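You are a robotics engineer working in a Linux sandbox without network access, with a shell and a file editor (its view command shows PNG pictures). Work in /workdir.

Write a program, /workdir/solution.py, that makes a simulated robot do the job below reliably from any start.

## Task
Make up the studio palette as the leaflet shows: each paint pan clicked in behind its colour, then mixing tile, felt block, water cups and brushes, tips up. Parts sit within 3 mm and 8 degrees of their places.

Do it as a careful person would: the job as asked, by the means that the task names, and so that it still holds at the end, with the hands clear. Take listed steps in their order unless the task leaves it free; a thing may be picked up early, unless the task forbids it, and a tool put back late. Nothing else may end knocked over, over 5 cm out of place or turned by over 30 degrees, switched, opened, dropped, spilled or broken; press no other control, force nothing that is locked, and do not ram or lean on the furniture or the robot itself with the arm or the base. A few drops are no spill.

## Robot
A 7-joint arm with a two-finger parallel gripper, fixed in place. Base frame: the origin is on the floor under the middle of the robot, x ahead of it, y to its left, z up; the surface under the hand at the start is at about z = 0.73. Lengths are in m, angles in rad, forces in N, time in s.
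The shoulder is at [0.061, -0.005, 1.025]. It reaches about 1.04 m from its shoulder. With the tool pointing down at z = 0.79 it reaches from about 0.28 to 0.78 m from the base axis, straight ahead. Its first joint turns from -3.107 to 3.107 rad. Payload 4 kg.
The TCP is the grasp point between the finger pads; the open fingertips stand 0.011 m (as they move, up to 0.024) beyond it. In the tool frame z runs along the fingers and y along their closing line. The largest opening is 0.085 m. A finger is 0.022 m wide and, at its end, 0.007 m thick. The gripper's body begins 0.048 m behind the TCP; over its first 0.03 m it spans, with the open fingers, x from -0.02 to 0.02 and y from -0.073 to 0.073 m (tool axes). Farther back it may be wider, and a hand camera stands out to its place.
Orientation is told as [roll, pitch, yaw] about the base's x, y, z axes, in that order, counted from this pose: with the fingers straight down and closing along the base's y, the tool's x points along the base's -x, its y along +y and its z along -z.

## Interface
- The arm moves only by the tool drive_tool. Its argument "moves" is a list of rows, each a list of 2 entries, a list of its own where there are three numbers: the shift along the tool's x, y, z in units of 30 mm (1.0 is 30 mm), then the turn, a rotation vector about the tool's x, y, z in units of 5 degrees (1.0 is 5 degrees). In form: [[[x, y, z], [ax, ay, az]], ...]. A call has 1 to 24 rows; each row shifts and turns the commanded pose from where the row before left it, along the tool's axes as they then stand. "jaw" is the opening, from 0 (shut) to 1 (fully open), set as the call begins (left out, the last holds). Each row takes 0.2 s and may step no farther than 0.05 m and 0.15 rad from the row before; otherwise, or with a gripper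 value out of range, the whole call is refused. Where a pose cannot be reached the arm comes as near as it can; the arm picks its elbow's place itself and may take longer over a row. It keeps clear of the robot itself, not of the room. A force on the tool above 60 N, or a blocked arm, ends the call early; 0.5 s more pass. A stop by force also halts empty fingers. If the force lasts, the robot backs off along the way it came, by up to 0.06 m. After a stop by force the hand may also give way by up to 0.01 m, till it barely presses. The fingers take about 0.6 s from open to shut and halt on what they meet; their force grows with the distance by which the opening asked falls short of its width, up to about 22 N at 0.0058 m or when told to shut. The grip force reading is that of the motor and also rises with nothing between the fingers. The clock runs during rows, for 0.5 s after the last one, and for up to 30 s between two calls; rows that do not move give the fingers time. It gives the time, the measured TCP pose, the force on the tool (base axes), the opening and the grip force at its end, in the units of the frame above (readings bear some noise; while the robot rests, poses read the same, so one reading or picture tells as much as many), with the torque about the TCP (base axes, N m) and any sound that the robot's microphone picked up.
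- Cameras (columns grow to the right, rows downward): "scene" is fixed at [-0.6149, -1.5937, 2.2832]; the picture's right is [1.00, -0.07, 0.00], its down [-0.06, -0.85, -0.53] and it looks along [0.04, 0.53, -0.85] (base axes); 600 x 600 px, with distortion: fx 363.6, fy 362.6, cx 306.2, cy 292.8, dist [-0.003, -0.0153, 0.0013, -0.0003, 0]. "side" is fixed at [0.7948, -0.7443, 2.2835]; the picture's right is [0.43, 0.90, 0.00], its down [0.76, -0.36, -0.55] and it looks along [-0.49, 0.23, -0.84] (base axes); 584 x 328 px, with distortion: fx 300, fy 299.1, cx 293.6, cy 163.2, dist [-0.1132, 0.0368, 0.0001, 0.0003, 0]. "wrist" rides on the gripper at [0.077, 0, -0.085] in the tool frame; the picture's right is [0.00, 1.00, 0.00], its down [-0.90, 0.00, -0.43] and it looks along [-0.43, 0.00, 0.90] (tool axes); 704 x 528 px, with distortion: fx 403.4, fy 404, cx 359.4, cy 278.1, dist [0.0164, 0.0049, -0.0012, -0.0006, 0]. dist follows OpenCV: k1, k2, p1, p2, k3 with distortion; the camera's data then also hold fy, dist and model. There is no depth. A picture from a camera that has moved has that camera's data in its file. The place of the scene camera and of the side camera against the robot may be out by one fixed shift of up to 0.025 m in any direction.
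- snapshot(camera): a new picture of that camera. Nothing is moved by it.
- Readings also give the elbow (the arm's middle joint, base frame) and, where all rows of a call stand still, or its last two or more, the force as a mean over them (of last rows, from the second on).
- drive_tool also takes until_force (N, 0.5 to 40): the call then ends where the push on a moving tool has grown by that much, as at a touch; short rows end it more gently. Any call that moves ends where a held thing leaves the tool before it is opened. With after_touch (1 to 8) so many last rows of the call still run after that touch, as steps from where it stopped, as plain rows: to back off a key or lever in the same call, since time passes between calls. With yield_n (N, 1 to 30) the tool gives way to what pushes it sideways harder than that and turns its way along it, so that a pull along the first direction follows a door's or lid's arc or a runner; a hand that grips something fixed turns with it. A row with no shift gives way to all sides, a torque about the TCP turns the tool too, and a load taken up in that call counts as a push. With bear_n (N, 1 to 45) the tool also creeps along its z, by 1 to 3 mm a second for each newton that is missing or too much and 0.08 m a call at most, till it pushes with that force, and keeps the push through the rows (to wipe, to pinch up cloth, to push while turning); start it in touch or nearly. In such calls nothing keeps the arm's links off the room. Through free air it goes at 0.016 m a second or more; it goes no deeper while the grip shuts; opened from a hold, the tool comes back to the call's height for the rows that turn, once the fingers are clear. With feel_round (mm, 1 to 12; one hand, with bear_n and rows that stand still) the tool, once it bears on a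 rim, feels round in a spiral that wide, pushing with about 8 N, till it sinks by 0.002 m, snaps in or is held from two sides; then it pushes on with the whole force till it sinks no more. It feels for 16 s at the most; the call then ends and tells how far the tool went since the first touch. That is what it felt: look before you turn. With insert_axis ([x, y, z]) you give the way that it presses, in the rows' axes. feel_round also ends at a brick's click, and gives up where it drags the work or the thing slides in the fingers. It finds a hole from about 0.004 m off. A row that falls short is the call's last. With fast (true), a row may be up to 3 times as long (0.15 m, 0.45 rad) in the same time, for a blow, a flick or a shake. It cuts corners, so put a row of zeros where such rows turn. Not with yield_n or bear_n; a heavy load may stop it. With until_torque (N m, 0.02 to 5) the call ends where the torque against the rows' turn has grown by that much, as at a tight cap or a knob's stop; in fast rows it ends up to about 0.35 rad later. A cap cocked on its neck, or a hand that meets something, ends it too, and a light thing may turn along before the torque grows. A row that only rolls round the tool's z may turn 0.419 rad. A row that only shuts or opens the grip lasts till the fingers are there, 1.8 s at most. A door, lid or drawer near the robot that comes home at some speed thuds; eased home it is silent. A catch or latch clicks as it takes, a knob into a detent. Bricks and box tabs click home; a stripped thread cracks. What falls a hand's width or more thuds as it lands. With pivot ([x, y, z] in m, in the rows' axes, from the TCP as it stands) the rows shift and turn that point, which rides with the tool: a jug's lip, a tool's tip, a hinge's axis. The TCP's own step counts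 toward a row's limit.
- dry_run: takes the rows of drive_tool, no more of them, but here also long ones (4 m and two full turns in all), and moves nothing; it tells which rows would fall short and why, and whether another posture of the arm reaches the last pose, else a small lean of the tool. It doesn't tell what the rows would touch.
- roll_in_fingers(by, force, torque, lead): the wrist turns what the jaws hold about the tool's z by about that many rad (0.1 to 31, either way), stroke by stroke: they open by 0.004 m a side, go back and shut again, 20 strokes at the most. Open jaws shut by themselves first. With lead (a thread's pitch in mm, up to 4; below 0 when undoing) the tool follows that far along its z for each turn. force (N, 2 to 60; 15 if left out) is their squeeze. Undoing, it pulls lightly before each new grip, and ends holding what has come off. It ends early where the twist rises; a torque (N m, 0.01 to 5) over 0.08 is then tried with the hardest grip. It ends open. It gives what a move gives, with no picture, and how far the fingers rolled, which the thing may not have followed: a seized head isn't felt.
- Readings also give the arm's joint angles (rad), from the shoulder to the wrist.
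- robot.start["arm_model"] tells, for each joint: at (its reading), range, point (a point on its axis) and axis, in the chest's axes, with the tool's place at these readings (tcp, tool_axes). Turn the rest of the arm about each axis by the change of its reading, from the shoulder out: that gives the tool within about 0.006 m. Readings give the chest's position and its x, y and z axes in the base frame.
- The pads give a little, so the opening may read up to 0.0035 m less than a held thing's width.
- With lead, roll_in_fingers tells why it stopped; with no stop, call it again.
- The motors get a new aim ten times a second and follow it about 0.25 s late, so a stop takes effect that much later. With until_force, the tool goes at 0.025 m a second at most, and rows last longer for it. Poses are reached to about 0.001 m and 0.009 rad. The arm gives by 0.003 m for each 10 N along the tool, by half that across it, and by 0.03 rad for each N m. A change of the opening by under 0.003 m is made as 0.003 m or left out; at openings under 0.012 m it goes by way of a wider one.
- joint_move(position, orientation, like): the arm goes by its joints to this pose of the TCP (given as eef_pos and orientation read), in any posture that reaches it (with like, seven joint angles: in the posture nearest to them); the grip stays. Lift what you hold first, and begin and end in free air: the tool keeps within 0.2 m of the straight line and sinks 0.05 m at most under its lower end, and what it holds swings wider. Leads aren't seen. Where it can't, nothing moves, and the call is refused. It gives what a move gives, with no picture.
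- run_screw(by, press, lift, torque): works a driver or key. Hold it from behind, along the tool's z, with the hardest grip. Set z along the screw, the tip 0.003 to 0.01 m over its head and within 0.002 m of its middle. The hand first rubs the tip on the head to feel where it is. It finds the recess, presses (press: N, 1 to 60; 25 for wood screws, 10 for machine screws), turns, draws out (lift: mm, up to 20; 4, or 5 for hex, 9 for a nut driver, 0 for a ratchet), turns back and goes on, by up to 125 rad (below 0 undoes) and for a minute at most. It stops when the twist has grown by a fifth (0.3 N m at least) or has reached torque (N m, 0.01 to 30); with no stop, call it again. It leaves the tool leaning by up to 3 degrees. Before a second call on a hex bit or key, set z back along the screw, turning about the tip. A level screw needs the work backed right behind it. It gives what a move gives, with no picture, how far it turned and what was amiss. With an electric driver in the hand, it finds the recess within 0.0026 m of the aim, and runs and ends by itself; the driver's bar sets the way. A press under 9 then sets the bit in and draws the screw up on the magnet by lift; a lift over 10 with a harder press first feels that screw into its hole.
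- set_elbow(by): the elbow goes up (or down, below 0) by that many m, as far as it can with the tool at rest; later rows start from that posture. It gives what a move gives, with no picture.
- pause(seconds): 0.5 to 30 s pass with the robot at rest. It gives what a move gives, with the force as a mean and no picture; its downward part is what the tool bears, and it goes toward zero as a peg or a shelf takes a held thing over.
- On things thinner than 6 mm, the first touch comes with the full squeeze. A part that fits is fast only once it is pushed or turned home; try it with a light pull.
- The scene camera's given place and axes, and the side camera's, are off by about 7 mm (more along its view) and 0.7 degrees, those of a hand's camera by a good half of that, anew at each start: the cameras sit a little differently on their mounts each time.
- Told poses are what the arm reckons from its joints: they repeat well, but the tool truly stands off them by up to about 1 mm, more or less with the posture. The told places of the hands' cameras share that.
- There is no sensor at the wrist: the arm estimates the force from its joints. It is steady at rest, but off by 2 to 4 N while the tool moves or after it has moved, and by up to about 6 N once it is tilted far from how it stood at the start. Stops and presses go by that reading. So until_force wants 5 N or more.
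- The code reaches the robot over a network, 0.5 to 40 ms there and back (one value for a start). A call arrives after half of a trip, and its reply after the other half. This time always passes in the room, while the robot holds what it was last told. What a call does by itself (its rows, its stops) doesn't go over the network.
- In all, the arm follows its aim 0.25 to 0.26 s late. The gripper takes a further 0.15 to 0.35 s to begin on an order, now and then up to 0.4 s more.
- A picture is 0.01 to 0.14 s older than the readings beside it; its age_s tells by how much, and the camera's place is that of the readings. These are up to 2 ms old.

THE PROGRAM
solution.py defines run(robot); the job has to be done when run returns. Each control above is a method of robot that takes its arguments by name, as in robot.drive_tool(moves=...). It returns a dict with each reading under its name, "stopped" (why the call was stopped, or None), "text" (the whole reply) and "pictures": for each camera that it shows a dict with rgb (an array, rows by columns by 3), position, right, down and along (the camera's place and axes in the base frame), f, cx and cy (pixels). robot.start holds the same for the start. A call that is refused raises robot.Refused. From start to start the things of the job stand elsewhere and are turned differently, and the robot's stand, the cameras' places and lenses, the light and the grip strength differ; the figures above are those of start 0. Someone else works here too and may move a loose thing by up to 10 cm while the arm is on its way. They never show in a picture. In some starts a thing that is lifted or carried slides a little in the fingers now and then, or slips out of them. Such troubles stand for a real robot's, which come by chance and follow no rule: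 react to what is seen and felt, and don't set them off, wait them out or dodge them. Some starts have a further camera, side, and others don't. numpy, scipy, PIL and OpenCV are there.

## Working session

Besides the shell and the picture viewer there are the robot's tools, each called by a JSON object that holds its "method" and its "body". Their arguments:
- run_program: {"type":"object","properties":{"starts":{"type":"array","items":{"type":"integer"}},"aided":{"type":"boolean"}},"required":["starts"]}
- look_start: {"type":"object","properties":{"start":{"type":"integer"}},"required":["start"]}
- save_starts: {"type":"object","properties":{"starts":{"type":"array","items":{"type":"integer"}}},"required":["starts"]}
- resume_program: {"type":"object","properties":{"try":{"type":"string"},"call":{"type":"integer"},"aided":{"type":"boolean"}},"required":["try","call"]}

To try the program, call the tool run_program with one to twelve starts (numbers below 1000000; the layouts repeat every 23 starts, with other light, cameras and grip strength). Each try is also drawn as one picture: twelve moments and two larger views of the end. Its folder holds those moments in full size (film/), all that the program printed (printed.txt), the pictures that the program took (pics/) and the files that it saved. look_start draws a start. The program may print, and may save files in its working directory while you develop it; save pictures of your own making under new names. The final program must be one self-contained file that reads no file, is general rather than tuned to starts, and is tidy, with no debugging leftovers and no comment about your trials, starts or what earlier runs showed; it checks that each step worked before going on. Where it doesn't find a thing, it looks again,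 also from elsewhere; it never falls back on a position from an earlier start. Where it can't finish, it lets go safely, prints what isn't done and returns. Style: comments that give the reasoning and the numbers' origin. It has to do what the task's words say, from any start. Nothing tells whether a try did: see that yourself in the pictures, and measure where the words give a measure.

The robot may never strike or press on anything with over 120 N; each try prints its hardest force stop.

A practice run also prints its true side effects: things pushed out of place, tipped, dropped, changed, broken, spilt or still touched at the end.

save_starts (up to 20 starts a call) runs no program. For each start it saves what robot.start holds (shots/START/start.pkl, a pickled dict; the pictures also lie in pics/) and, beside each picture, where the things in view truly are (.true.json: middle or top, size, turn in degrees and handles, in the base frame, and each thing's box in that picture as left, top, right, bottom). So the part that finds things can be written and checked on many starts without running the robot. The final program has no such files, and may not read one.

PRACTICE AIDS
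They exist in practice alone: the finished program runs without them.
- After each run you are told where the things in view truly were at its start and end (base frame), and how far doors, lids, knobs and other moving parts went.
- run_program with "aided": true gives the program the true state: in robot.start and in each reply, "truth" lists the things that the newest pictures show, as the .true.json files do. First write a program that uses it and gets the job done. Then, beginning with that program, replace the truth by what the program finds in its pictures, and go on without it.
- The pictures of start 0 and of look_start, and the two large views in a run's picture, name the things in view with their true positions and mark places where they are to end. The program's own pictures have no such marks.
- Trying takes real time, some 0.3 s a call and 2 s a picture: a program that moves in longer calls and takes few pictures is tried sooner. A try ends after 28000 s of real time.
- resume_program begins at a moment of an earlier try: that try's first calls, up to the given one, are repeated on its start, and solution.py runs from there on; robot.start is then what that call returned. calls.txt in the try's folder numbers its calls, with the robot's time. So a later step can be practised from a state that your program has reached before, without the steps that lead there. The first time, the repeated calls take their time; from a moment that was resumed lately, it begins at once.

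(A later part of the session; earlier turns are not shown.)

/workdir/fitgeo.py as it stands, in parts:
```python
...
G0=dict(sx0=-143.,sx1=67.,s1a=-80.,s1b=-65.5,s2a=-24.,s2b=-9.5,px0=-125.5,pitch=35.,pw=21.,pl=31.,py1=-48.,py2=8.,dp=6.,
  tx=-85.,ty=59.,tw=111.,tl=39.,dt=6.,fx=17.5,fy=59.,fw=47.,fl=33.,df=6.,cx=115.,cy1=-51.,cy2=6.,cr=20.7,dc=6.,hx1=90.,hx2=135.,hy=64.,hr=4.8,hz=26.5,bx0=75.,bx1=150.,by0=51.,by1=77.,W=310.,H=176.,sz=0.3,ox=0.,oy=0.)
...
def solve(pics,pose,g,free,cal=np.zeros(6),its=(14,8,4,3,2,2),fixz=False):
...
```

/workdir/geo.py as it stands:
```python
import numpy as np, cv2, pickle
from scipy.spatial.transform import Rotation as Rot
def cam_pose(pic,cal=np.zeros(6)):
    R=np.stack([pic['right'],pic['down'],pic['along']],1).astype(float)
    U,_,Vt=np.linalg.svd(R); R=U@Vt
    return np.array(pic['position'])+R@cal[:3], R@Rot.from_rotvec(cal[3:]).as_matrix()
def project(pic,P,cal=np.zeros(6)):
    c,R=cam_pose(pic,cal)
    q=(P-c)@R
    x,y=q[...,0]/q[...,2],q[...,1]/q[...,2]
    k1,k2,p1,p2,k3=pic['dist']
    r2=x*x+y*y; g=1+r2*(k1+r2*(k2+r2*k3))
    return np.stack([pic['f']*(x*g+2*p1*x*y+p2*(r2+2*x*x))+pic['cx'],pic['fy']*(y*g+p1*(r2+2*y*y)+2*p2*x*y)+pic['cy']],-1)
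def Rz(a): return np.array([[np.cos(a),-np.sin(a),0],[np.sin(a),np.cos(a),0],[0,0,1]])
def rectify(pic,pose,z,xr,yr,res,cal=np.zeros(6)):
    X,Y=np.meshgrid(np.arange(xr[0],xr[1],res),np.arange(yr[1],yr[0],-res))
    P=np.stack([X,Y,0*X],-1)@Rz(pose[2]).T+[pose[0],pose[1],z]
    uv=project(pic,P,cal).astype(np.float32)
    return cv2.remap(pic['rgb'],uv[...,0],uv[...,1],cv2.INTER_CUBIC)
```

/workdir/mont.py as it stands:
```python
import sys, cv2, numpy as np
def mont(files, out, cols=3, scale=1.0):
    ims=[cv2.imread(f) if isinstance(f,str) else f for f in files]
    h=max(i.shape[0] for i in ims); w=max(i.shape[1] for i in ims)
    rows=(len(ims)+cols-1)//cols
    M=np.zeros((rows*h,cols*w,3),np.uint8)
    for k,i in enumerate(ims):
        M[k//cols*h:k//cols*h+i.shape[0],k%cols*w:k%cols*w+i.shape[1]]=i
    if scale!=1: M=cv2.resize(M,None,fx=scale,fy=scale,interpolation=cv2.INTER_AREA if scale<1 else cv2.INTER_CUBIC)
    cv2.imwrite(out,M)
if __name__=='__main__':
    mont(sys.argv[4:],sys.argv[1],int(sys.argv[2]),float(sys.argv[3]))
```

{"method": "run_program", "body": {"starts": [0], "aided": true}}

```text
start 0: the program ran to its end; ended at 94 s after 103 calls; force stops 0; side effects: none; picture: runs/005_start0/film.png
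truly, at the start (base frame, m): studio palette middle [0.566, 0.063, 0.751], turned -93.0 degrees; water cup middle [0.666, -0.184, 0.757], turned -23.0 degrees; mop brush middle [0.709, -0.196, 0.805], turned -95.0 degrees; water cup middle [0.64, -0.265, 0.757], turned -95.0 degrees; mop brush middle [0.703, -0.266, 0.805], turned -95.0 degrees; mixing tile middle [0.583, -0.221, 0.746], turned -95.0 degrees; felt blotting block middle [0.511, -0.195, 0.749], turned -20.0 degrees; yellow paint pan middle [0.644, 0.36, 0.742], turned -90.0 degrees; orange paint pan middle [0.528, 0.304, 0.742], turned -90.0 degrees; red paint pan middle [0.702, 0.416, 0.742], turned -90.0 degrees; pink paint pan middle [0.586, 0.36, 0.742], turned -90.0 degrees; purple paint pan middle [0.702, 0.304, 0.742], turned -90.0 degrees; blue paint pan middle [0.528, 0.416, 0.742], turned -90.0 degrees; teal paint pan middle [0.586, 0.304, 0.742], turned -90.0 degrees; green paint pan middle [0.702, 0.36, 0.742], turned -90.0 degrees; brown paint pan middle [0.528, 0.36, 0.742], turned -90.0 degrees
truly, at the end (base frame, m): studio palette middle [0.564, 0.062, 0.751], turned -92.0 degrees; water cup middle [0.666, -0.184, 0.757], turned -23.0 degrees; mop brush middle [0.709, -0.196, 0.805], turned -95.0 degrees; water cup middle [0.64, -0.265, 0.757], turned -95.0 degrees; mop brush middle [0.703, -0.266, 0.805], turned -95.0 degrees; mixing tile middle [0.583, -0.221, 0.746], turned -95.0 degrees; felt blotting block middle [0.511, -0.195, 0.749], turned -20.0 degrees; yellow paint pan middle [0.577, 0.187, 0.752], turned -93.0 degrees; orange paint pan middle [0.528, 0.304, 0.742], turned -90.0 degrees; red paint pan middle [0.702, 0.416, 0.742], turned -90.0 degrees; pink paint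 pan middle [0.586, 0.36, 0.742], turned -90.0 degrees; purple paint pan middle [0.702, 0.304, 0.742], turned -90.0 degrees; blue paint pan middle [0.528, 0.416, 0.742], turned -90.0 degrees; teal paint pan middle [0.586, 0.304, 0.742], turned -90.0 degrees; green paint pan middle [0.702, 0.36, 0.742], turned -90.0 degrees; brown paint pan middle [0.528, 0.36, 0.742], turned -90.0 degrees
low a turn about the tool's z of: [6.283, -1.047]
chest position: [0.0, 0.0, 1.0248]
chest axes: [[1.0, 0.0, 0.0], [0.0, 1.0, 0.0], [0.0, 0.0, 1.0]]
stopped in row 3: the force on the tool changed by as much as was asked; the commanded pose now lies on the row's line, as far along as the tool got
time_s: 81.1
eef_pos: [0.5764, 0.1863, 0.776]
orientation: [0.018, -0.011, -0.044]
ft_force: [0.6, 1.3, 0.4]
mean force: [-2.23, -0.44, 8.37]
moment: [-0.14, 0.06, 0.07]
grip_width: 0.0199
gripper_force: 21.8
joint angles: [0.087, 0.909, -0.45, 1.468, 0.457, 0.853, 2.414]
elbow: [0.39, 0.0231, 1.285]
joints allow a turn about the tool's z of: [6.283, -1.047]
the tool went since the first touch: [-0.0034, -0.0019, -0.0013]
chest position: [0.0, 0.0, 1.0248]
chest axes: [[1.0, 0.0, 0.0], [0.0, 1.0, 0.0], [0.0, 0.0, 1.0]]
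heard: snap
stopped in row 3: it sank and bears again, or is held from two sides; the commanded pose is now the measured one
rel [0, 0, 0] got [ 0.   0.  -0.1] [0.5764 0.1863 0.7759] [0.018, -0.011, -0.044] None 82.3 [-0.8, 0.1, 0.1] 0.0281 0.0
time_s: 82.3
eef_pos: [0.5764, 0.1863, 0.7759]
orientation: [0.018, -0.011, -0.044]
ft_force: [-0.8, 0.1, 0.1]
mean force: [-0.19, 0.32, 0.25]
moment: [-0.05, -0.17, 0.09]
grip_width: 0.0281
gripper_force: 0.0
joint angles: [0.087, 0.909, -0.45, 1.468, 0.457, 0.853, 2.414]
elbow: [0.39, 0.0231, 1.285]
joints allow a turn about the tool's z of: [6.283, -1.047]
chest position: [0.0, 0.0, 1.0248]
chest axes: [[1.0, 0.0, 0.0], [0.0, 1.0, 0.0], [0.0, 0.0, 1.0]]
rel [0, 0, 40] got [ 0.4  0.  40.9] [0.5768 0.1863 0.8168] [0.018, -0.012, -0.044] None 83.2 [-0.7, 0.1, -1.2] 0.0281 0.0
go [0.55 0.06 0.88] err [ 0.1 -0.6 -0.8] [ 0.02 -0.23 -0.06] None 86.1 [0.2, 1.5, -0.7] []
rel [0, 0, 0] got [-0.6  0.6 -0.3] [0.5495 0.06   0.8789] [0.002, 0.0, -1.499] None 86.8 [0.5, 0.9, -1.0] 0.0852 0.0
go [0.55 0.06 0.88] err [-0.3  0.4  0.4] [ 0.11  0.12 -0.17] None 89.9 [0.8, -0.1, 0.2] []
rel [0, 0, 0] got [-0.1 -0.2  0. ] [0.5496 0.0602 0.8804] [-0.002, 0.0, -3.1] None 90.7 [0.6, -0.1, 0.3] 0.0852 0.0
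go [0.53 0.   0.84] err [-0.2 -0.1 -0.4] [ 0.1   0.23 -0.  ] None 91.6 [-0.2, -0.3, 0.2] []
rel [0, 0, 0] got [-0.1  0.   0.6] [ 5.297e-01 -1.000e-04  8.402e-01] [0.002, -0.002, -3.1] None 92.3 [0.5, 0.4, 0.5] 0.0852 0.0
go [0.57 0.12 0.84] err [ 0.5 -0.5  0.2] [-0.24  0.22 -0.11] None 93.6 [-0.4, -1.3, -0.3] []
rel [0, 0, 0] got [-0.3  0.2 -0.1] [0.5702 0.1197 0.8401] [0.0, -0.002, -3.102] None 94.3 [-0.7, -1.4, -0.5] 0.0852 0.1
```

```bash
cd /workdir; grep -v -E "^(chest|elbow|joints allow)" $(ls -d runs/* | tail -1)/printed.txt
```

```text
go [0.56 0.06 0.8 ] err [ 0.1 -1.1  0. ] [ 0.   -0.11  0.11] None 2.0 [-0.2, 0.4, 0.0] []
rel [0, 0, 0] got [-0.2  0.3  0.5] [0.5599 0.0592 0.8005] [-0.003, -0.004, 0.002] None 2.7 [0.3, 0.1, 0.0] 0.0 16.3
rel [0, 0, 0] got [0.1 0.2 0.3] [0.56   0.0594 0.8008] [-0.003, -0.004, 0.002] None 3.4 [0.1, 0.1, 0.1] 0.0 16.4
rel [0, 0, 0] got [ 0.   0.  -0.1] [0.56   0.0594 0.8007] [-0.003, -0.004, 0.002] None 4.1 [0.4, 0.3, 0.1] 0.0 16.7
rel [0.3, 0, 0] got [0. 0. 0.] [0.56   0.0594 0.8007] [-0.003, -0.004, 0.002] None 4.8 [0.3, 0.1, 0.0] 0.0 16.3
rel [0.3, 0, 0] got [ 1.1 -0.3 -0.1] [0.5611 0.0591 0.8006] [-0.003, -0.004, 0.002] None 5.5 [0.1, -0.1, 0.2] 0.0 16.2
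rel [0.3, 0, 0] got [-0.1  0.  -0.1] [0.561  0.0591 0.8005] [-0.003, -0.004, 0.002] None 6.2 [0.3, 0.0, -0.3] 0.0 16.5
rel [0.3, 0, 0] got [0.1 0.  0.1] [0.5611 0.0591 0.8006] [-0.003, -0.004, 0.002] None 6.9 [0.2, -0.1, 0.0] 0.0 16.5
rel [-0.3, 0, 0] got [0. 0. 0.] [0.5611 0.0591 0.8006] [-0.003, -0.004, 0.002] None 7.7 [0.1, 0.0, 0.0] 0.0 16.6
rel [-0.3, 0, 0] got [-0.1  0.   0. ] [0.561  0.0591 0.8006] [-0.003, -0.004, 0.002] None 8.4 [0.1, 0.1, -0.1] 0.0 16.4
rel [-0.3, 0, 0] got [0.1 0.  0. ] [0.5611 0.0591 0.8006] [-0.003, -0.004, 0.002] None 9.1 [0.2, 0.0, 0.1] 0.0 16.5
rel [-0.3, 0, 0] got [-1.1  0.2 -0.1] [0.56   0.0593 0.8005] [-0.003, -0.004, 0.002] None 9.8 [0.1, -0.1, -0.6] 0.0 17.2
rel [1, 0, 0] got [ 1.1 -0.1  0.2] [0.5611 0.0592 0.8007] [-0.003, -0.004, 0.002] None 10.5 [-0.2, -0.6, 0.5] 0.0 16.7
rel [1, 0, 0] got [ 1.  -0.2  0. ] [0.5621 0.059  0.8007] [-0.003, -0.004, 0.002] None 11.2 [0.1, -0.1, 0.1] 0.0 16.5
rel [-1, 0, 0] got [-1.1  0.3 -0.1] [0.561  0.0593 0.8006] [-0.003, -0.004, 0.002] None 11.9 [0.9, -0.7, 0.0] 0.0 16.8
rel [-1, 0, 0] got [-0.7  0.  -0.2] [0.5603 0.0593 0.8004] [-0.003, -0.004, 0.002] None 12.6 [0.8, 0.1, 0.4] 0.0 16.1
rel [0, 0.3, 0] got [0.2 0.  0.2] [0.5605 0.0593 0.8006] [-0.003, -0.004, 0.002] None 13.3 [0.9, -0.2, 0.5] 0.0 16.3
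rel [0, 0.3, 0] got [0.  1.1 0.2] [0.5605 0.0604 0.8008] [-0.003, -0.004, 0.002] None 14.0 [0.8, -0.5, -0.2] 0.0 16.5
rel [0, 0.3, 0] got [-0.1 -0.2 -0.1] [0.5604 0.0602 0.8007] [-0.003, -0.004, 0.0] None 14.7 [0.8, -0.6, -0.2] 0.0 16.6
rel [0, 0.3, 0] got [0. 0. 0.] [0.5604 0.0602 0.8007] [-0.003, -0.004, 0.002] None 15.4 [0.6, -0.5, -0.2] 0.0 16.6
rel [0, -0.3, 0] got [0. 0. 0.] [0.5604 0.0602 0.8007] [-0.003, -0.004, 0.002] None 16.1 [0.8, -0.5, -0.1] 0.0 16.3
rel [0, -0.3, 0] got [0. 0. 0.] [0.5604 0.0602 0.8007] [-0.003, -0.004, 0.002] None 16.9 [0.7, -0.3, 0.0] 0.0 16.5
rel [0, -0.3, 0] got [0. 0. 0.] [0.5604 0.0602 0.8007] [-0.003, -0.004, 0.002] None 17.6 [0.8, -0.6, -0.3] 0.0 16.7
rel [0, -0.3, 0] got [ 0.  -1.1 -0.2] [0.5604 0.0591 0.8005] [-0.003, -0.004, 0.0] None 18.3 [1.1, -0.4, 0.0] 0.0 16.6
rel [0, 1, 0] got [0.  1.4 0.1] [0.5604 0.0605 0.8006] [-0.003, -0.004, 0.002] None 19.0 [0.9, -1.0, 0.5] 0.0 16.3
rel [0, 1, 0] got [0.  1.1 0.1] [0.5604 0.0616 0.8007] [-0.003, -0.004, 0.002] None 19.7 [0.4, -1.4, 0.8] 0.0 16.6
rel [0, -1, 0] got [-0.1 -1.  -0.3] [0.5603 0.0606 0.8004] [-0.003, -0.004, 0.0] None 20.4 [-0.3, 0.1, 0.7] 0.0 16.5
rel [0, -1, 0] got [ 0.1 -1.3 -0.1] [0.5604 0.0593 0.8003] [-0.003, -0.004, 0.0] None 21.1 [-0.6, 0.2, 1.3] 0.0 16.6
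rel [0, 0, 0.3] got [0.  0.1 0. ] [0.5604 0.0594 0.8003] [-0.003, -0.004, 0.002] None 21.8 [-0.5, 0.3, 1.0] 0.0 16.3
rel [0, 0, 0.3] got [0. 0. 0.] [0.5604 0.0594 0.8003] [-0.003, -0.004, 0.002] None 22.5 [-0.4, 0.3, 1.1] 0.0 16.1
rel [0, 0, 0.3] got [0. 0. 0.] [0.5604 0.0594 0.8003] [-0.003, -0.004, 0.002] None 23.2 [-0.6, 0.5, 1.1] 0.0 16.8
rel [0, 0, 0.3] got [0.  0.  1.5] [0.5604 0.0594 0.8018] [-0.003, -0.004, 0.002] None 23.9 [-0.5, 1.0, -0.4] 0.0 16.6
rel [0, 0, -0.3] got [ 0.   0.1 -0.1] [0.5604 0.0595 0.8017] [-0.003, -0.004, 0.002] None 24.7 [-0.4, 1.1, -0.2] 0.0 16.8
rel [0, 0, -0.3] got [-0.3 -0.3 -1.5] [0.5601 0.0592 0.8002] [-0.003, -0.004, 0.0] None 25.4 [0.4, 0.4, 0.9] 0.0 16.4
rel [0, 0, -0.3] got [0. 0. 0.] [0.5601 0.0592 0.8002] [-0.003, -0.004, 0.002] None 26.1 [-0.1, 0.2, 1.1] 0.0 16.2
rel [0, 0, -0.3] got [0.  0.  0.1] [0.5601 0.0592 0.8003] [-0.003, -0.004, 0.002] None 26.8 [0.1, 0.5, 1.0] 0.0 16.3
rel [0, 0, 1] got [0.3 0.4 1.2] [0.5604 0.0596 0.8015] [-0.003, -0.004, 0.002] None 27.5 [-0.1, -1.1, 0.1] 0.0 16.4
rel [0, 0, 1] got [-0.1  0.1  1.2] [0.5603 0.0597 0.8027] [-0.002, -0.004, 0.002] None 28.3 [0.3, -0.6, 0.1] 0.0 17.1
rel [0, 0, -1] got [ 0.1 -0.1 -1.4] [0.5604 0.0596 0.8013] [-0.003, -0.004, 0.002] None 29.0 [0.3, -0.7, -0.1] 0.0 16.3
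rel [0, 0, -1] got [-0.1 -0.3 -1.2] [0.5603 0.0593 0.8001] [-0.003, -0.004, 0.002] None 29.7 [0.8, -0.6, 1.1] 0.0 17.2
go [0.45 0.06 0.8 ] err [-0.5  0.5  0.9] [ 0.11 -0.11 -0.11] None 30.8 [1.4, -0.5, 0.3] []
go [0.45  0.06  0.765] err [ 0.5  0.7 -0.6] [ 0.17  0.23 -0.  ] None 31.5 [0.6, -1.3, 0.7] []
rel [0, 0, -30] got [ -0.5  -0.3 -10.4] [0.45   0.0604 0.754 ] [0.003, 0.004, 0.0] stopped in row 4: the force on the tool changed by as much as was asked; the commanded pose now lies on the row's line, as far along as the tool got 32.9 [-0.9, -0.8, 2.4] 0.0 16.6
[0.4503, 0.0602, 0.754] [-0.4, -1.2, 1.6] 0.0
rel [0, 0, 30] got [-0.7 -0.1 30.5] [0.4496 0.0601 0.7845] [0.003, 0.0, 0.0] None 34.6 [-0.3, 0.3, -1.5] 0.0 16.3
go [0.45 0.06 0.8 ] err [ 0.8  0.1 -0.3] [-0.29  0.4   0.  ] None 35.8 [-0.4, -0.6, 0.1] []
go [0.45  0.06  0.765] err [-0.3  0.4  0. ] [ 0.17 -0.11  0.11] None 36.5 [-0.6, -0.9, 0.3] []
rel [0, 0, -30] got [  0.1  -0.5 -10.8] [0.4498 0.0599 0.7542] [0.002, -0.002, 0.0] stopped in row 4: the force on the tool changed by as much as was asked; the commanded pose now lies on the row's line, as far along as the tool got 37.8 [0.4, -0.7, 2.6] 0.0199 0.2
[0.4498, 0.0599, 0.7542] [0.2, -0.8, 2.5] 0.0199
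rel [0, 0, 30] got [ 0.1  0.1 30.2] [0.4499 0.06   0.7844] [0.002, -0.004, 0.0] None 39.5 [0.9, -0.7, -1.7] 0.0199 0.0
go [0.45 0.06 0.8 ] err [ 0.4  0.  -0.3] [ 0.23  0.23 -0.  ] None 40.7 [0.1, 0.1, 0.5] []
go [0.45  0.06  0.765] err [-0.5  0.2 -0.1] [-0.17  0.11  0.  ] None 41.4 [0.7, -0.2, 0.5] []
rel [0, 0, -30] got [ -0.8   0.4 -12.5] [0.4487 0.0606 0.7524] [-0.003, 0.002, 0.0] stopped in row 5: the force on the tool changed by as much as was asked; the commanded pose now lies on the row's line, as far along as the tool got 42.8 [0.4, -1.1, 2.8] 0.04 0.0
[0.4489, 0.0606, 0.7525] [0.4, -0.7, 2.1] 0.04
rel [0, 0, 30] got [ 0.7 -0.3 30.5] [0.4496 0.0603 0.783 ] [-0.005, -0.002, 0.0] None 44.6 [0.4, -1.4, -0.8] 0.04 0.1
go [0.45 0.06 0.8 ] err [ 0.  -0.2 -0.6] [0.17 0.   0.11] None 45.8 [-0.1, -0.7, -0.8] []
go [0.45  0.06  0.765] err [-0.9 -0.1 -0.2] [-0.23  0.06  0.11] None 46.7 [-0.4, 0.2, -1.0] []
rel [0, 0, -30] got [  1.1   0.2 -15.9] [0.4502 0.0601 0.7489] [-0.004, 0.0, 0.002] stopped in row 5: the force on the tool changed by as much as was asked; the commanded pose now lies on the row's line, as far along as the tool got 48.2 [0.2, -0.6, 2.1] 0.06 0.1
[0.4502, 0.0601, 0.7489] [0.5, 0.0, 1.5] 0.06
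rel [0, 0, 30] got [-0.9 -0.7 29.8] [0.4493 0.0594 0.7787] [-0.006, 0.0, 0.002] None 50.0 [0.3, -0.6, -0.9] 0.06 0.0
go [0.45 0.06 0.8 ] err [0.3 0.2 0.5] [ 0.17 -0.   -0.4 ] None 51.1 [1.4, -0.7, -0.6] []
go [0.45  0.06  0.765] err [ 0.6  0.1 -0.6] [0.23 0.11 0.11] None 51.9 [0.0, 0.1, 1.4] []
rel [0, 0, -30] got [ -1.2   0.  -23.3] [0.4494 0.0601 0.7411] [0.002, 0.0, 0.002] stopped in row 6: the force on the tool changed by as much as was asked; the commanded pose now lies on the row's line, as far along as the tool got 53.7 [1.5, 0.2, 2.0] 0.0852 0.2
[0.4496, 0.0597, 0.7411] [1.5, -0.1, 1.9] 0.0852
rel [0, 0, 30] got [ 1.1 -0.4 30.2] [0.4507 0.0593 0.7713] [0.004, -0.003, 0.0] None 55.4 [0.7, -0.5, -1.5] 0.0848 0.0
go [ 0.56 -0.01  0.8 ] err [-0.6  1.5 -0.6] [-0.12  0.29  0.4 ] None 57.2 [-0.3, -0.8, -0.3] []
rel [0, 0, -40] got [  0.3  -0.6 -25.3] [ 0.5597 -0.0091  0.7741] [-0.002, 0.005, 0.007] stopped in row 7: the force on the tool changed by as much as was asked; the commanded pose now lies on the row's line, as far along as the tool got 59.1 [-1.0, 0.0, 1.5] 0.0 12.0
time_s: 59.1
eef_pos: [0.5597, -0.0091, 0.7741]
orientation: [-0.002, 0.005, 0.007]
ft_force: [-1.0, 0.0, 1.5]
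moment: [0.02, -0.07, 0.05]
grip_width: 0.0
gripper_force: 12.0
joint angles: [-0.293, 0.845, -0.45, 1.637, 0.482, 0.78, 2.773]
stopped in row 7: the force on the tool changed by as much as was asked; the commanded pose now lies on the row's line, as far along as the tool got
[0.5598, -0.0091, 0.7741] [-0.5, -0.2, 0.8] 0.0
rel [0, 0, 30] got [-0.3  0.8 30.2] [ 0.5595 -0.0083  0.8043] [-0.002, 0.003, 0.007] None 60.9 [1.2, -0.7, -1.0] 0.0 17.4
go [0.644 0.36  0.8  ] err [ 1.1 -0.9 -2. ] [-0.4   0.12 -0.29] None 63.4 [-0.4, -1.2, 0.3] []
rel [0, 0, 0] got [ 0.  -0.1  0.4] [0.6451 0.359  0.7984] [-0.002, 0.0, -0.003] None 64.1 [0.1, -1.1, 0.7] 0.036 0.1
go [0.644 0.36  0.766] err [-0.2  0.1  0.3] [-0.17  0.   -0.17] None 65.0 [0.7, -0.8, -0.4] []
rel [0, 0, 0] got [0.5 0.6 0. ] [0.6443 0.3607 0.7663] [0.002, 0.0, -0.004] None 66.1 [0.3, -0.3, -0.6] 0.0199 21.6
time_s: 66.1
eef_pos: [0.6443, 0.3607, 0.7663]
orientation: [0.002, 0.0, -0.004]
ft_force: [0.3, -0.3, -0.6]
mean force: [0.22, -0.12, -0.18]
moment: [0.05, 0.07, 0.13]
grip_width: 0.0199
gripper_force: 21.6
joint angles: [0.429, 1.225, -0.421, 0.716, 0.414, 1.257, 2.426]
go [0.644 0.36  0.8  ] err [ 0.3 -1.4 -0.1] [-0.    0.23  0.23] None 66.8 [1.7, -0.7, -0.8] []
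go [0.5798 0.1878 0.8   ] err [-0.6  0.3  0.8] [-0.13 -0.4   0.12] None 68.5 [0.8, -0.5, -0.4] []
go [0.5798 0.1878 0.778 ] err [-0.2  0.4 -0.4] [-0.11  0.18 -0.34] None 69.4 [-0.9, -0.1, 1.0] []
rel [0, 0, -14] got [0. 0. 0.] [0.5796 0.1882 0.7776] [-0.002, 0.003, -0.052] stopped in row 3: the force on the tool changed by as much as was asked; the commanded pose now lies on the row's line, as far along as the tool got 70.6 [-1.3, -0.2, 1.7] 0.0199 22.0
time_s: 70.6
eef_pos: [0.5796, 0.1882, 0.7776]
orientation: [-0.002, 0.003, -0.052]
ft_force: [-1.3, -0.2, 1.7]
moment: [-0.02, -0.05, 0.04]
grip_width: 0.0199
gripper_force: 22.0
joint angles: [0.106, 0.92, -0.436, 1.426, 0.443, 0.897, 2.417]
stopped in row 3: the force on the tool changed by as much as was asked; the commanded pose now lies on the row's line, as far along as the tool got
time_s: 81.1
eef_pos: [0.5764, 0.1863, 0.776]
orientation: [0.018, -0.011, -0.044]
ft_force: [0.6, 1.3, 0.4]
mean force: [-2.23, -0.44, 8.37]
moment: [-0.14, 0.06, 0.07]
grip_width: 0.0199
gripper_force: 21.8
joint angles: [0.087, 0.909, -0.45, 1.468, 0.457, 0.853, 2.414]
the tool went since the first touch: [-0.0034, -0.0019, -0.0013]
heard: snap
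stopped in row 3: it sank and bears again, or is held from two sides; the commanded pose is now the measured one
rel [0, 0, 0] got [ 0.   0.  -0.1] [0.5764 0.1863 0.7759] [0.018, -0.011, -0.044] None 82.3 [-0.8, 0.1, 0.1] 0.0281 0.0
time_s: 82.3
eef_pos: [0.5764, 0.1863, 0.7759]
orientation: [0.018, -0.011, -0.044]
ft_force: [-0.8, 0.1, 0.1]
mean force: [-0.19, 0.32, 0.25]
moment: [-0.05, -0.17, 0.09]
grip_width: 0.0281
gripper_force: 0.0
joint angles: [0.087, 0.909, -0.45, 1.468, 0.457, 0.853, 2.414]
rel [0, 0, 40] got [ 0.4  0.  40.9] [0.5768 0.1863 0.8168] [0.018, -0.012, -0.044] None 83.2 [-0.7, 0.1, -1.2] 0.0281 0.0
go [0.55 0.06 0.88] err [ 0.1 -0.6 -0.8] [ 0.02 -0.23 -0.06] None 86.1 [0.2, 1.5, -0.7] []
rel [0, 0, 0] got [-0.6  0.6 -0.3] [0.5495 0.06   0.8789] [0.002, 0.0, -1.499] None 86.8 [0.5, 0.9, -1.0] 0.0852 0.0
go [0.55 0.06 0.88] err [-0.3  0.4  0.4] [ 0.11  0.12 -0.17] None 89.9 [0.8, -0.1, 0.2] []
rel [0, 0, 0] got [-0.1 -0.2  0. ] [0.5496 0.0602 0.8804] [-0.002, 0.0, -3.1] None 90.7 [0.6, -0.1, 0.3] 0.0852 0.0
go [0.53 0.   0.84] err [-0.2 -0.1 -0.4] [ 0.1   0.23 -0.  ] None 91.6 [-0.2, -0.3, 0.2] []
rel [0, 0, 0] got [-0.1  0.   0.6] [ 5.297e-01 -1.000e-04  8.402e-01] [0.002, -0.002, -3.1] None 92.3 [0.5, 0.4, 0.5] 0.0852 0.0
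go [0.57 0.12 0.84] err [ 0.5 -0.5  0.2] [-0.24  0.22 -0.11] None 93.6 [-0.4, -1.3, -0.3] []
rel [0, 0, 0] got [-0.3  0.2 -0.1] [0.5702 0.1197 0.8401] [0.0, -0.002, -3.102] None 94.3 [-0.7, -1.4, -0.5] 0.0852 0.1
```

```bash
cd /workdir; python3 - <<'E'
import pickle,cv2,numpy as np
from mont import mont
L=pickle.load(open('runs/005_start0/log.pkl','rb'))
im=[l['pictures']['wrist']['rgb'][:,:,::-1] for l in L]
print(len(im))
mont([i[240:500,230:490] for i in im[1:11]],'v/a.png',5,1.5)
E
```

```text
15
```

View /workdir/v/a.png

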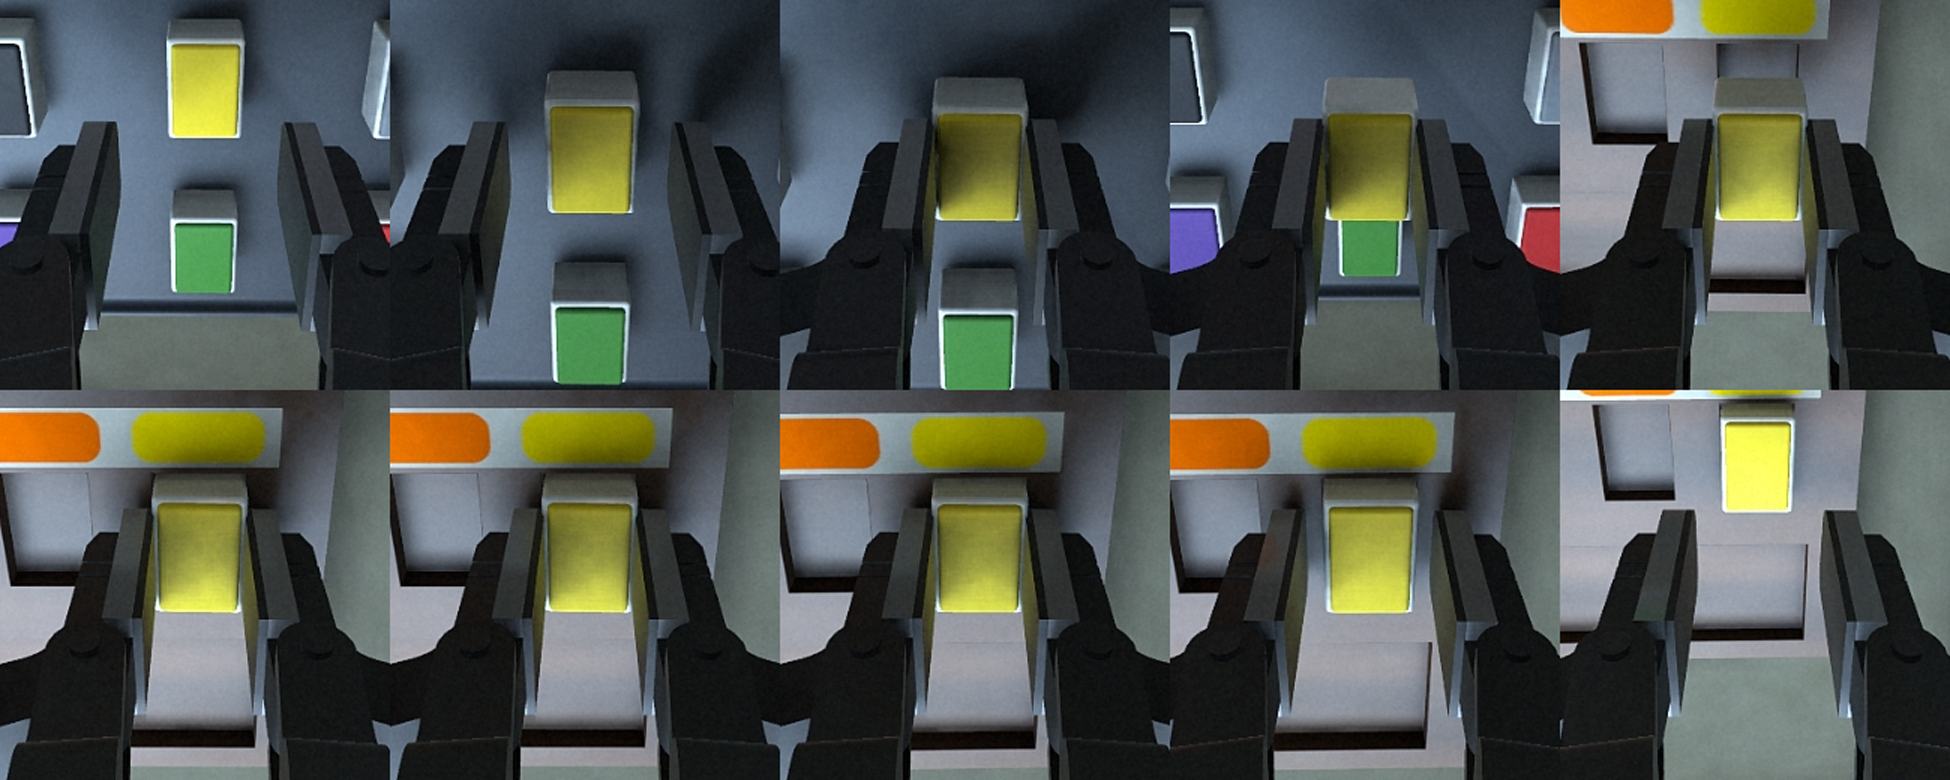

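```bash
cd /workdir; cat > fit2.py <<'E'
from fitgeo import *
import fitgeo
L=pickle.load(open('runs/005_start0/log.pkl','rb'))
P=[l['pictures']['wrist'] for l in L]
for p in P: p['open']=True
pics=P[11:15]
g=dict(G0); g.update({'sx0': -142.5, 'sx1': 67.5, 's1a': -79, 's1b': -65, 's2a': -23, 's2b': -9, 'px0': -125, 'pitch': 35, 'pw': 20.9, 'pl': 31, 'py1': -48.0, 'py2': 8, 'dp': 5.8, 'tx': -85, 'ty': 60, 'tw': 112, 'tl': 40, 'dt': 5.8, 'fx': 18, 'fy': 60, 'fw': 47.8, 'fl': 33.8, 'df': 5.8, 'cx': 115, 'cy1': -52, 'cy2': 6, 'cr': 20.72, 'dc': 5.8, 'hx1': 90, 'hx2': 135, 'hy': 63, 'hr': 4.68, 'hz': 22, 'bx0': 74.5, 'bx1': 150.5, 'by0': 49, 'by1': 77, 'W': 310, 'H': 176, 'sz': 0.3})
free=[k for k in G0 if k not in('sx0','s1a')]
pose,cal,e,g,ms=solve(pics,(0.564,0.0615,np.radians(-92.2),0.7451),g,free,cal=np.array([-0.1,-2.2,-1.2,-8.8,-4.3,-1.6])*1e-3,its=(14,8,5,4,4,3,2,2))
print((e*1e3).round(2)); print({k:round(float(v),2) for k,v in g.items()})
im=rectify(pics[3],pose,pose[3]+0.0003,(-0.145,0.025),(-0.085,0.03),0.0001,cal+e[3])[:,:,::-1].copy()
cv2.imwrite('v/a.png',im)
# swatch extents
for k in (1,2,3):
  im=rectify(pics[k],pose,pose[3]+0.0003,(-0.145,0.075),(-0.085,0.0),0.0001,cal+e[k]).min(2).astype(float)
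  for yc in (-72,-16):
    out=[]
    for i in range(6):
        xc=-125+35*i; u=int((xc+145)*10); v=int(-yc*10)
        h=gaussian_filter1d(im[v-20:v+20,u-175:u+175].mean(0),2,order=1); w=gaussian_filter1d(im[v-66:v+66,u-60:u+60].mean(1),2,order=1)
        out.append(((h[:175].argmin()-175)/10,(h[175:].argmax())/10,(66-w[:66].argmin())/10,-(w[66:].argmax())/10))
    print(k,yc,out)
E
python3 fit2.py | sed 's/np.float64//g'
```

```text
14 476 0.42 [ 0.5645  0.0622 -1.6084  0.7447] -92.16 [-0.9 -2.5 -1.2 -9.1 -2.3 -1.2]
8 476 0.43 [ 0.5645  0.0621 -1.6085  0.7447] -92.16 [-1.  -2.5 -1.2 -9.2 -2.2 -1.1]
5 476 0.43 [ 0.5645  0.0621 -1.6085  0.7447] -92.16 [-1.  -2.5 -1.2 -9.2 -2.2 -1.1]
4 1423 0.8 [ 0.5643  0.0624 -1.6077  0.7445] -92.12 [-1.  -2.6 -1.3 -9.6 -1.8 -1.9]
4 1437 0.81 [ 0.5643  0.0624 -1.6075  0.7444] -92.1 [-1.  -2.6 -1.3 -9.4 -1.8 -2.1]
3 1415 0.74 [ 0.5643  0.0624 -1.6074  0.7444] -92.1 [-1.  -2.6 -1.3 -9.4 -1.7 -2.2]
2 1378 0.49 [ 0.5643  0.0624 -1.6076  0.7444] -92.11 [-1.  -2.6 -1.3 -9.2 -1.8 -2. ]
2 1368 0.42 [ 0.5643  0.0624 -1.6076  0.7443] -92.11 [-1.  -2.5 -1.2 -9.  -1.8 -2. ]
[[-0.03 -0.04  0.03 -0.42 -0.31 -0.35]
 [ 0.09  0.09 -0.11 -0.05  0.12 -0.06]
 [-0.11 -0.08  0.13  0.01  0.15  0.07]
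 [ 0.03 -0.02 -0.08  0.36  0.02  0.32]]
{'sx0': -142.5, 'sx1': 67.97, 's1a': -79.0, 's1b': -64.79, 's2a': -22.93, 's2b': -8.76, 'px0': -124.82, 'pitch': 35.04, 'pw': 21.04, 'pl': 30.17, 'py1': -48.18, 'py2': 7.92, 'dp': 5.74, 'tx': -84.8, 'ty': 60.0, 'tw': 111.9, 'tl': 40.66, 'dt': 5.79, 'fx': 18.36, 'fy': 60.32, 'fw': 47.96, 'fl': 33.73, 'df': 5.73, 'cx': 115.45, 'cy1': -51.7, 'cy2': 6.34, 'cr': 20.78, 'dc': 5.68, 'hx1': 90.46, 'hx2': 135.49, 'hy': 63.38, 'hr': 4.71, 'hz': 22.09, 'bx0': 74.62, 'bx1': 151.18, 'by0': 49.57, 'by1': 77.23, 'W': 310.42, 'H': 176.27, 'sz': 0.34, 'ox': 0.25, 'oy': 0.32}
1 -72 [((-13.9), (13.8), (5.9), (-5.8)), ((-12.7), (14.9), (5.9), (-5.9)), ((-13.2), (14.3), (5.9), (-5.8)), ((-13.9), (14.5), (6.0), (-5.8)), ((-13.6), (14.3), (5.9), (-5.8)), ((-13.5), (14.5), (5.9), (-5.8))]
1 -16 [((-14.0), (14.2), (6.2), (-5.9)), ((-13.8), (14.2), (6.0), (-5.8)), ((-13.5), (14.3), (5.9), (-5.8)), ((-13.7), (14.4), (6.0), (-5.8)), ((-13.6), (14.3), (6.0), (-5.9)), ((-13.4), (14.5), (6.1), (-5.8))]
2 -72 [((-17.5), (13.6), (6.6), (0.0)), ((-12.7), (14.5), (5.8), (-5.9)), ((-13.4), (14.3), (5.9), (-5.9)), ((-13.9), (14.5), (5.9), (-5.9)), ((-13.6), (14.2), (6.0), (-5.9)), ((-13.5), (14.5), (6.0), (-5.9))]
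2 -16 [((-17.5), (0.0), (6.6), (0.0)), ((-1.6), (14.1), (6.0), (-5.8)), ((-13.6), (14.3), (5.9), (-5.9)), ((-13.7), (14.3), (6.0), (-5.9)), ((-13.6), (14.2), (6.0), (-5.8)), ((-13.4), (14.5), (6.0), (-5.8))]
3 -72 [((-3.0), (14.2), (5.9), (-5.8)), ((-13.9), (14.1), (5.9), (-5.9)), ((-13.6), (14.4), (5.9), (-5.9)), ((-13.9), (14.6), (5.9), (-5.8)), ((-13.7), (10.9), (6.0), (-5.8)), ((-5.5), (7.5), (1.6), (-6.1))]
3 -16 [((-13.9), (14.2), (4.9), (-5.8)), ((-13.8), (14.2), (6.0), (-5.8)), ((-13.6), (14.4), (6.0), (-5.8)), ((-13.8), (14.6), (6.0), (-5.8)), ((-13.5), (14.3), (6.0), (-5.8)), ((-13.3), (14.6), (6.0), (-5.9))]
```

View /workdir/v/a.png

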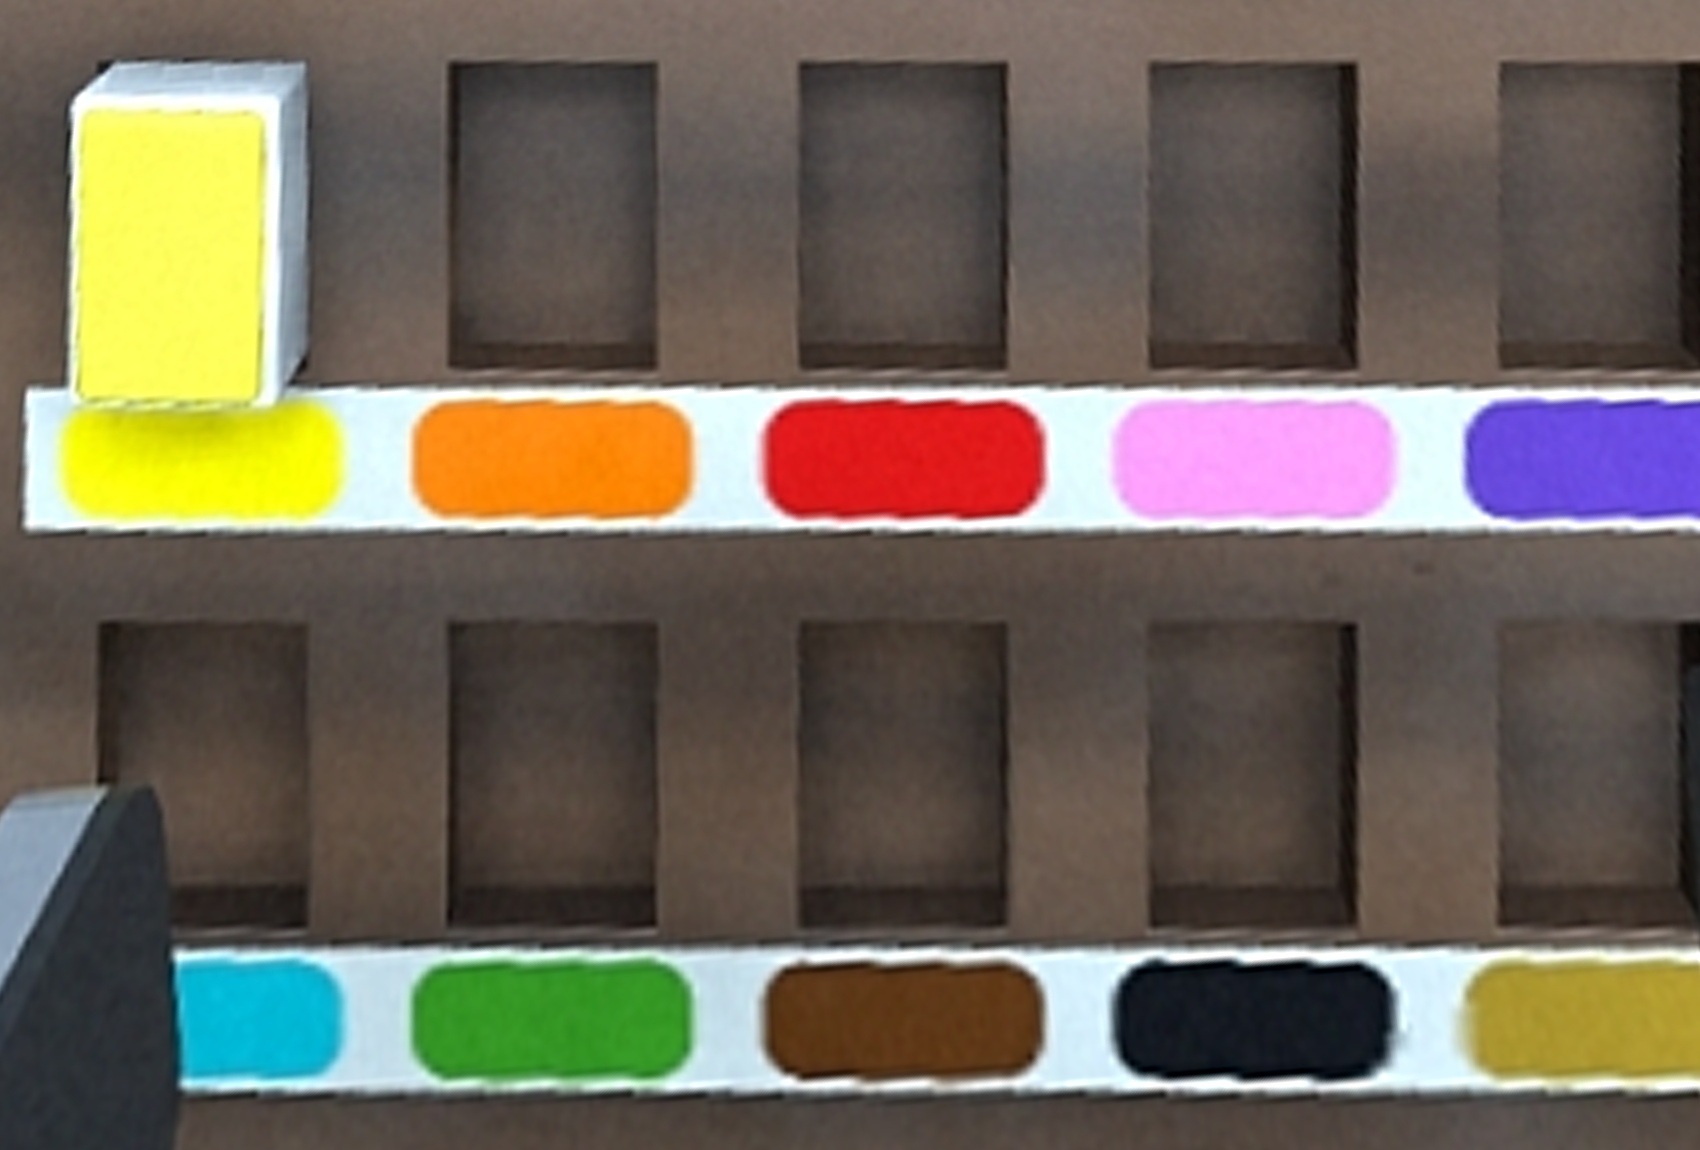

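```bash
cd /workdir; cat > exp_base.py <<'E'
import numpy as np, pickle, time
from scipy.spatial.transform import Rotation as Rot
R0=np.diag([-1.,1,-1])
def rot_of(o): return Rot.from_euler('xyz',o).as_matrix()@R0
def hand(yaw,lean=0): return rot_of([0,-np.radians(lean),np.radians(yaw)])
def skew(v): return np.array([[0,-v[2],v[1]],[v[2],0,-v[0]],[-v[1],v[0],0]])
class Arm:
    def __init__(s,robot):
        s.r=robot; s.last=robot.start; s.log=[]
        s.ap,s.aR=s.p,s.R; s.N=np.diag([4e-4**2]*3+[3e-3**2]*3); s.C=s.N.copy()
    @property
    def p(s): return np.array(s.last['eef_pos'])
    @property
    def R(s): return rot_of(s.last['orientation'])
    def go(s,p,R=None,step=0.04,rest=0,**kw):
        p=np.array(p,float); R=s.aR if R is None else R
        p0,R0_=s.ap,s.aR
        rv=Rot.from_matrix(R0_.T@R).as_rotvec()
        n=int(max(1,np.ceil(np.linalg.norm(p-p0)/step),np.ceil(np.linalg.norm(rv)/0.13)))
        rows=[];Rc=R0_
        for i in range(n):
            rows.append([list(Rc.T@(p-p0)/n/0.03),list(np.degrees(rv/n)/5)])
            Rc=Rc@Rot.from_rotvec(rv/n).as_matrix()
        rows+=[[[0,0,0],[0,0,0]]]*rest
        for i in range(0,len(rows),24):
            s.last=s.r.drive_tool(moves=rows[i:i+24],**kw)
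        F=np.eye(6); F[:3,3:]=-skew(p-p0); s.C=F@s.C@F.T+s.N*0.003
        if s.last['stopped'] or 'out of reach' in s.last['text']:
            s.C[:3,:3]+=np.eye(3)*1e-2
            if 'measured' in (s.last['stopped'] or '') or np.linalg.norm(rv)>0.01: s.C[3:,3:]+=np.eye(3)
        e=np.r_[s.p-p,Rot.from_matrix(s.R@R.T).as_rotvec()]
        K=s.C@np.linalg.inv(s.C+s.N); d=K@e; s.C=s.C-K@s.C
        s.ap,s.aR=p+d[:3],Rot.from_rotvec(d[3:]).as_matrix()@R
        l=s.last
        print('go',np.round(p,4),'err',np.round(e[:3]*1e3,1),np.round(e[3:]*1e3,0),'adj',np.round(d*1e3,1),(l['stopped'] or '')[:50],l['time_s'],l['ft_force'],l.get('mean force'),l['grip_width'],l['gripper_force'],l.get('heard'),l['joint angles'],[x for x in l['text'].split('\n') if 'reach' in x or 'heard' in x])
    def snap(s,tag=''):
        r=s.r.snapshot(camera='wrist'); r['tag']=tag; r['state']={k:v for k,v in s.last.items() if k not in('pictures','truth')}
        s.log.append(r)
        return r
E
cat exp_base.py > solution.py; cat >> solution.py <<'E'
def ext(w): return np.interp(w,[0,.02,.04,.06,.085],[.024,.0242,.0225,.019,.011])
def run(robot):
    a=Arm(robot)
    yaw=np.radians(-92.64); c,s=np.cos(yaw),np.sin(yaw)
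    def pal(x,y): return np.array([0.5661+c*x-s*y,0.0633+s*x+c*y,0])
    Z=np.array([0,0,1.])
    def job(name,src,zt,w,R1,dst,zfoot,R2,safe,push,clear=0.012):
        print('==',name)
        src=np.array([*src,0]); 
        a.go([a.ap[0],a.ap[1],max(a.ap[2],safe)])
        a.go(src+Z*safe,R1,rest=2,jaw=(w+clear)/0.085); a.snap(name+' look')
        a.go(src+Z*(zt+0.03),R1,rest=1); a.snap(name+' near')
        a.go(src+Z*zt,R1,step=0.015)
        a.go(src+Z*zt,R1,jaw=0); a.snap(name+' grip')
        a.go(src+Z*safe,R1,step=0.02); a.snap(name+' lifted')
        a.go(dst+Z*safe,R2)
        h=zt-zfoot
        rim=0.772 if name=='brush' else 0.75
        a.go(dst+Z*(h+rim+0.008),R2,step=0.02,rest=1); a.snap(name+' hover')
        a.go(dst+Z*(h+rim+0.003),R2,step=0.002)
        a.go(dst+Z*(h+0.735),R2,step=0.003,until_force=6); print('foot at',a.p[2]-h); a.snap(name+' touch')
        if push:
            for k in range(6):
                a.go(a.ap-Z*0.0012,R2,rest=2); print('foot at',a.p[2]-h)
                if a.last['ft_force'][2]>22: break
        a.go(a.ap,R2,jaw=(w+0.006)/0.085,rest=1); a.snap(name+' open')
        a.go([a.ap[0],a.ap[1],safe],R2,step=0.02,rest=1); a.snap(name+' left')
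    def lean(l): return np.array([-np.sin(np.radians(l))*0.02,0,0])
    job('red',(0.702-0.005,0.416),0.7675,0.02,hand(0,15),pal(-0.055,0.008-0.005),0.734,hand(-2.64,15),0.81,True)
    job('orange',(0.528,0.304),0.7655,0.02,hand(0),pal(-0.090,0.008),0.734,hand(-2.64),0.81,True)
    job('tile',(0.583,-0.221),0.768,0.038,hand(-95),pal(-0.085,0.06),0.738,hand(-92.64),0.90,False)
    job('felt',(0.511,-0.195),0.770,0.032,hand(-20),pal(0.018,0.06),0.738,hand(-92.64),0.88,False)
    job('cup',(0.64,-0.265),0.780,0.04,hand(-20),pal(0.115,0.006),0.738,hand(-2.64),0.90,False)
    job('brush',(0.703,-0.266),0.830,0.012,hand(-20,30),pal(0.135,0.063),0.738,hand(-20,30),0.93,False,0.02)
    a.go([0.56,0.06,0.95],hand(0),jaw=1,rest=2); a.snap('end')
    pickle.dump(a.log,open('log.pkl','wb'))
E
```

```text
(no output)
```

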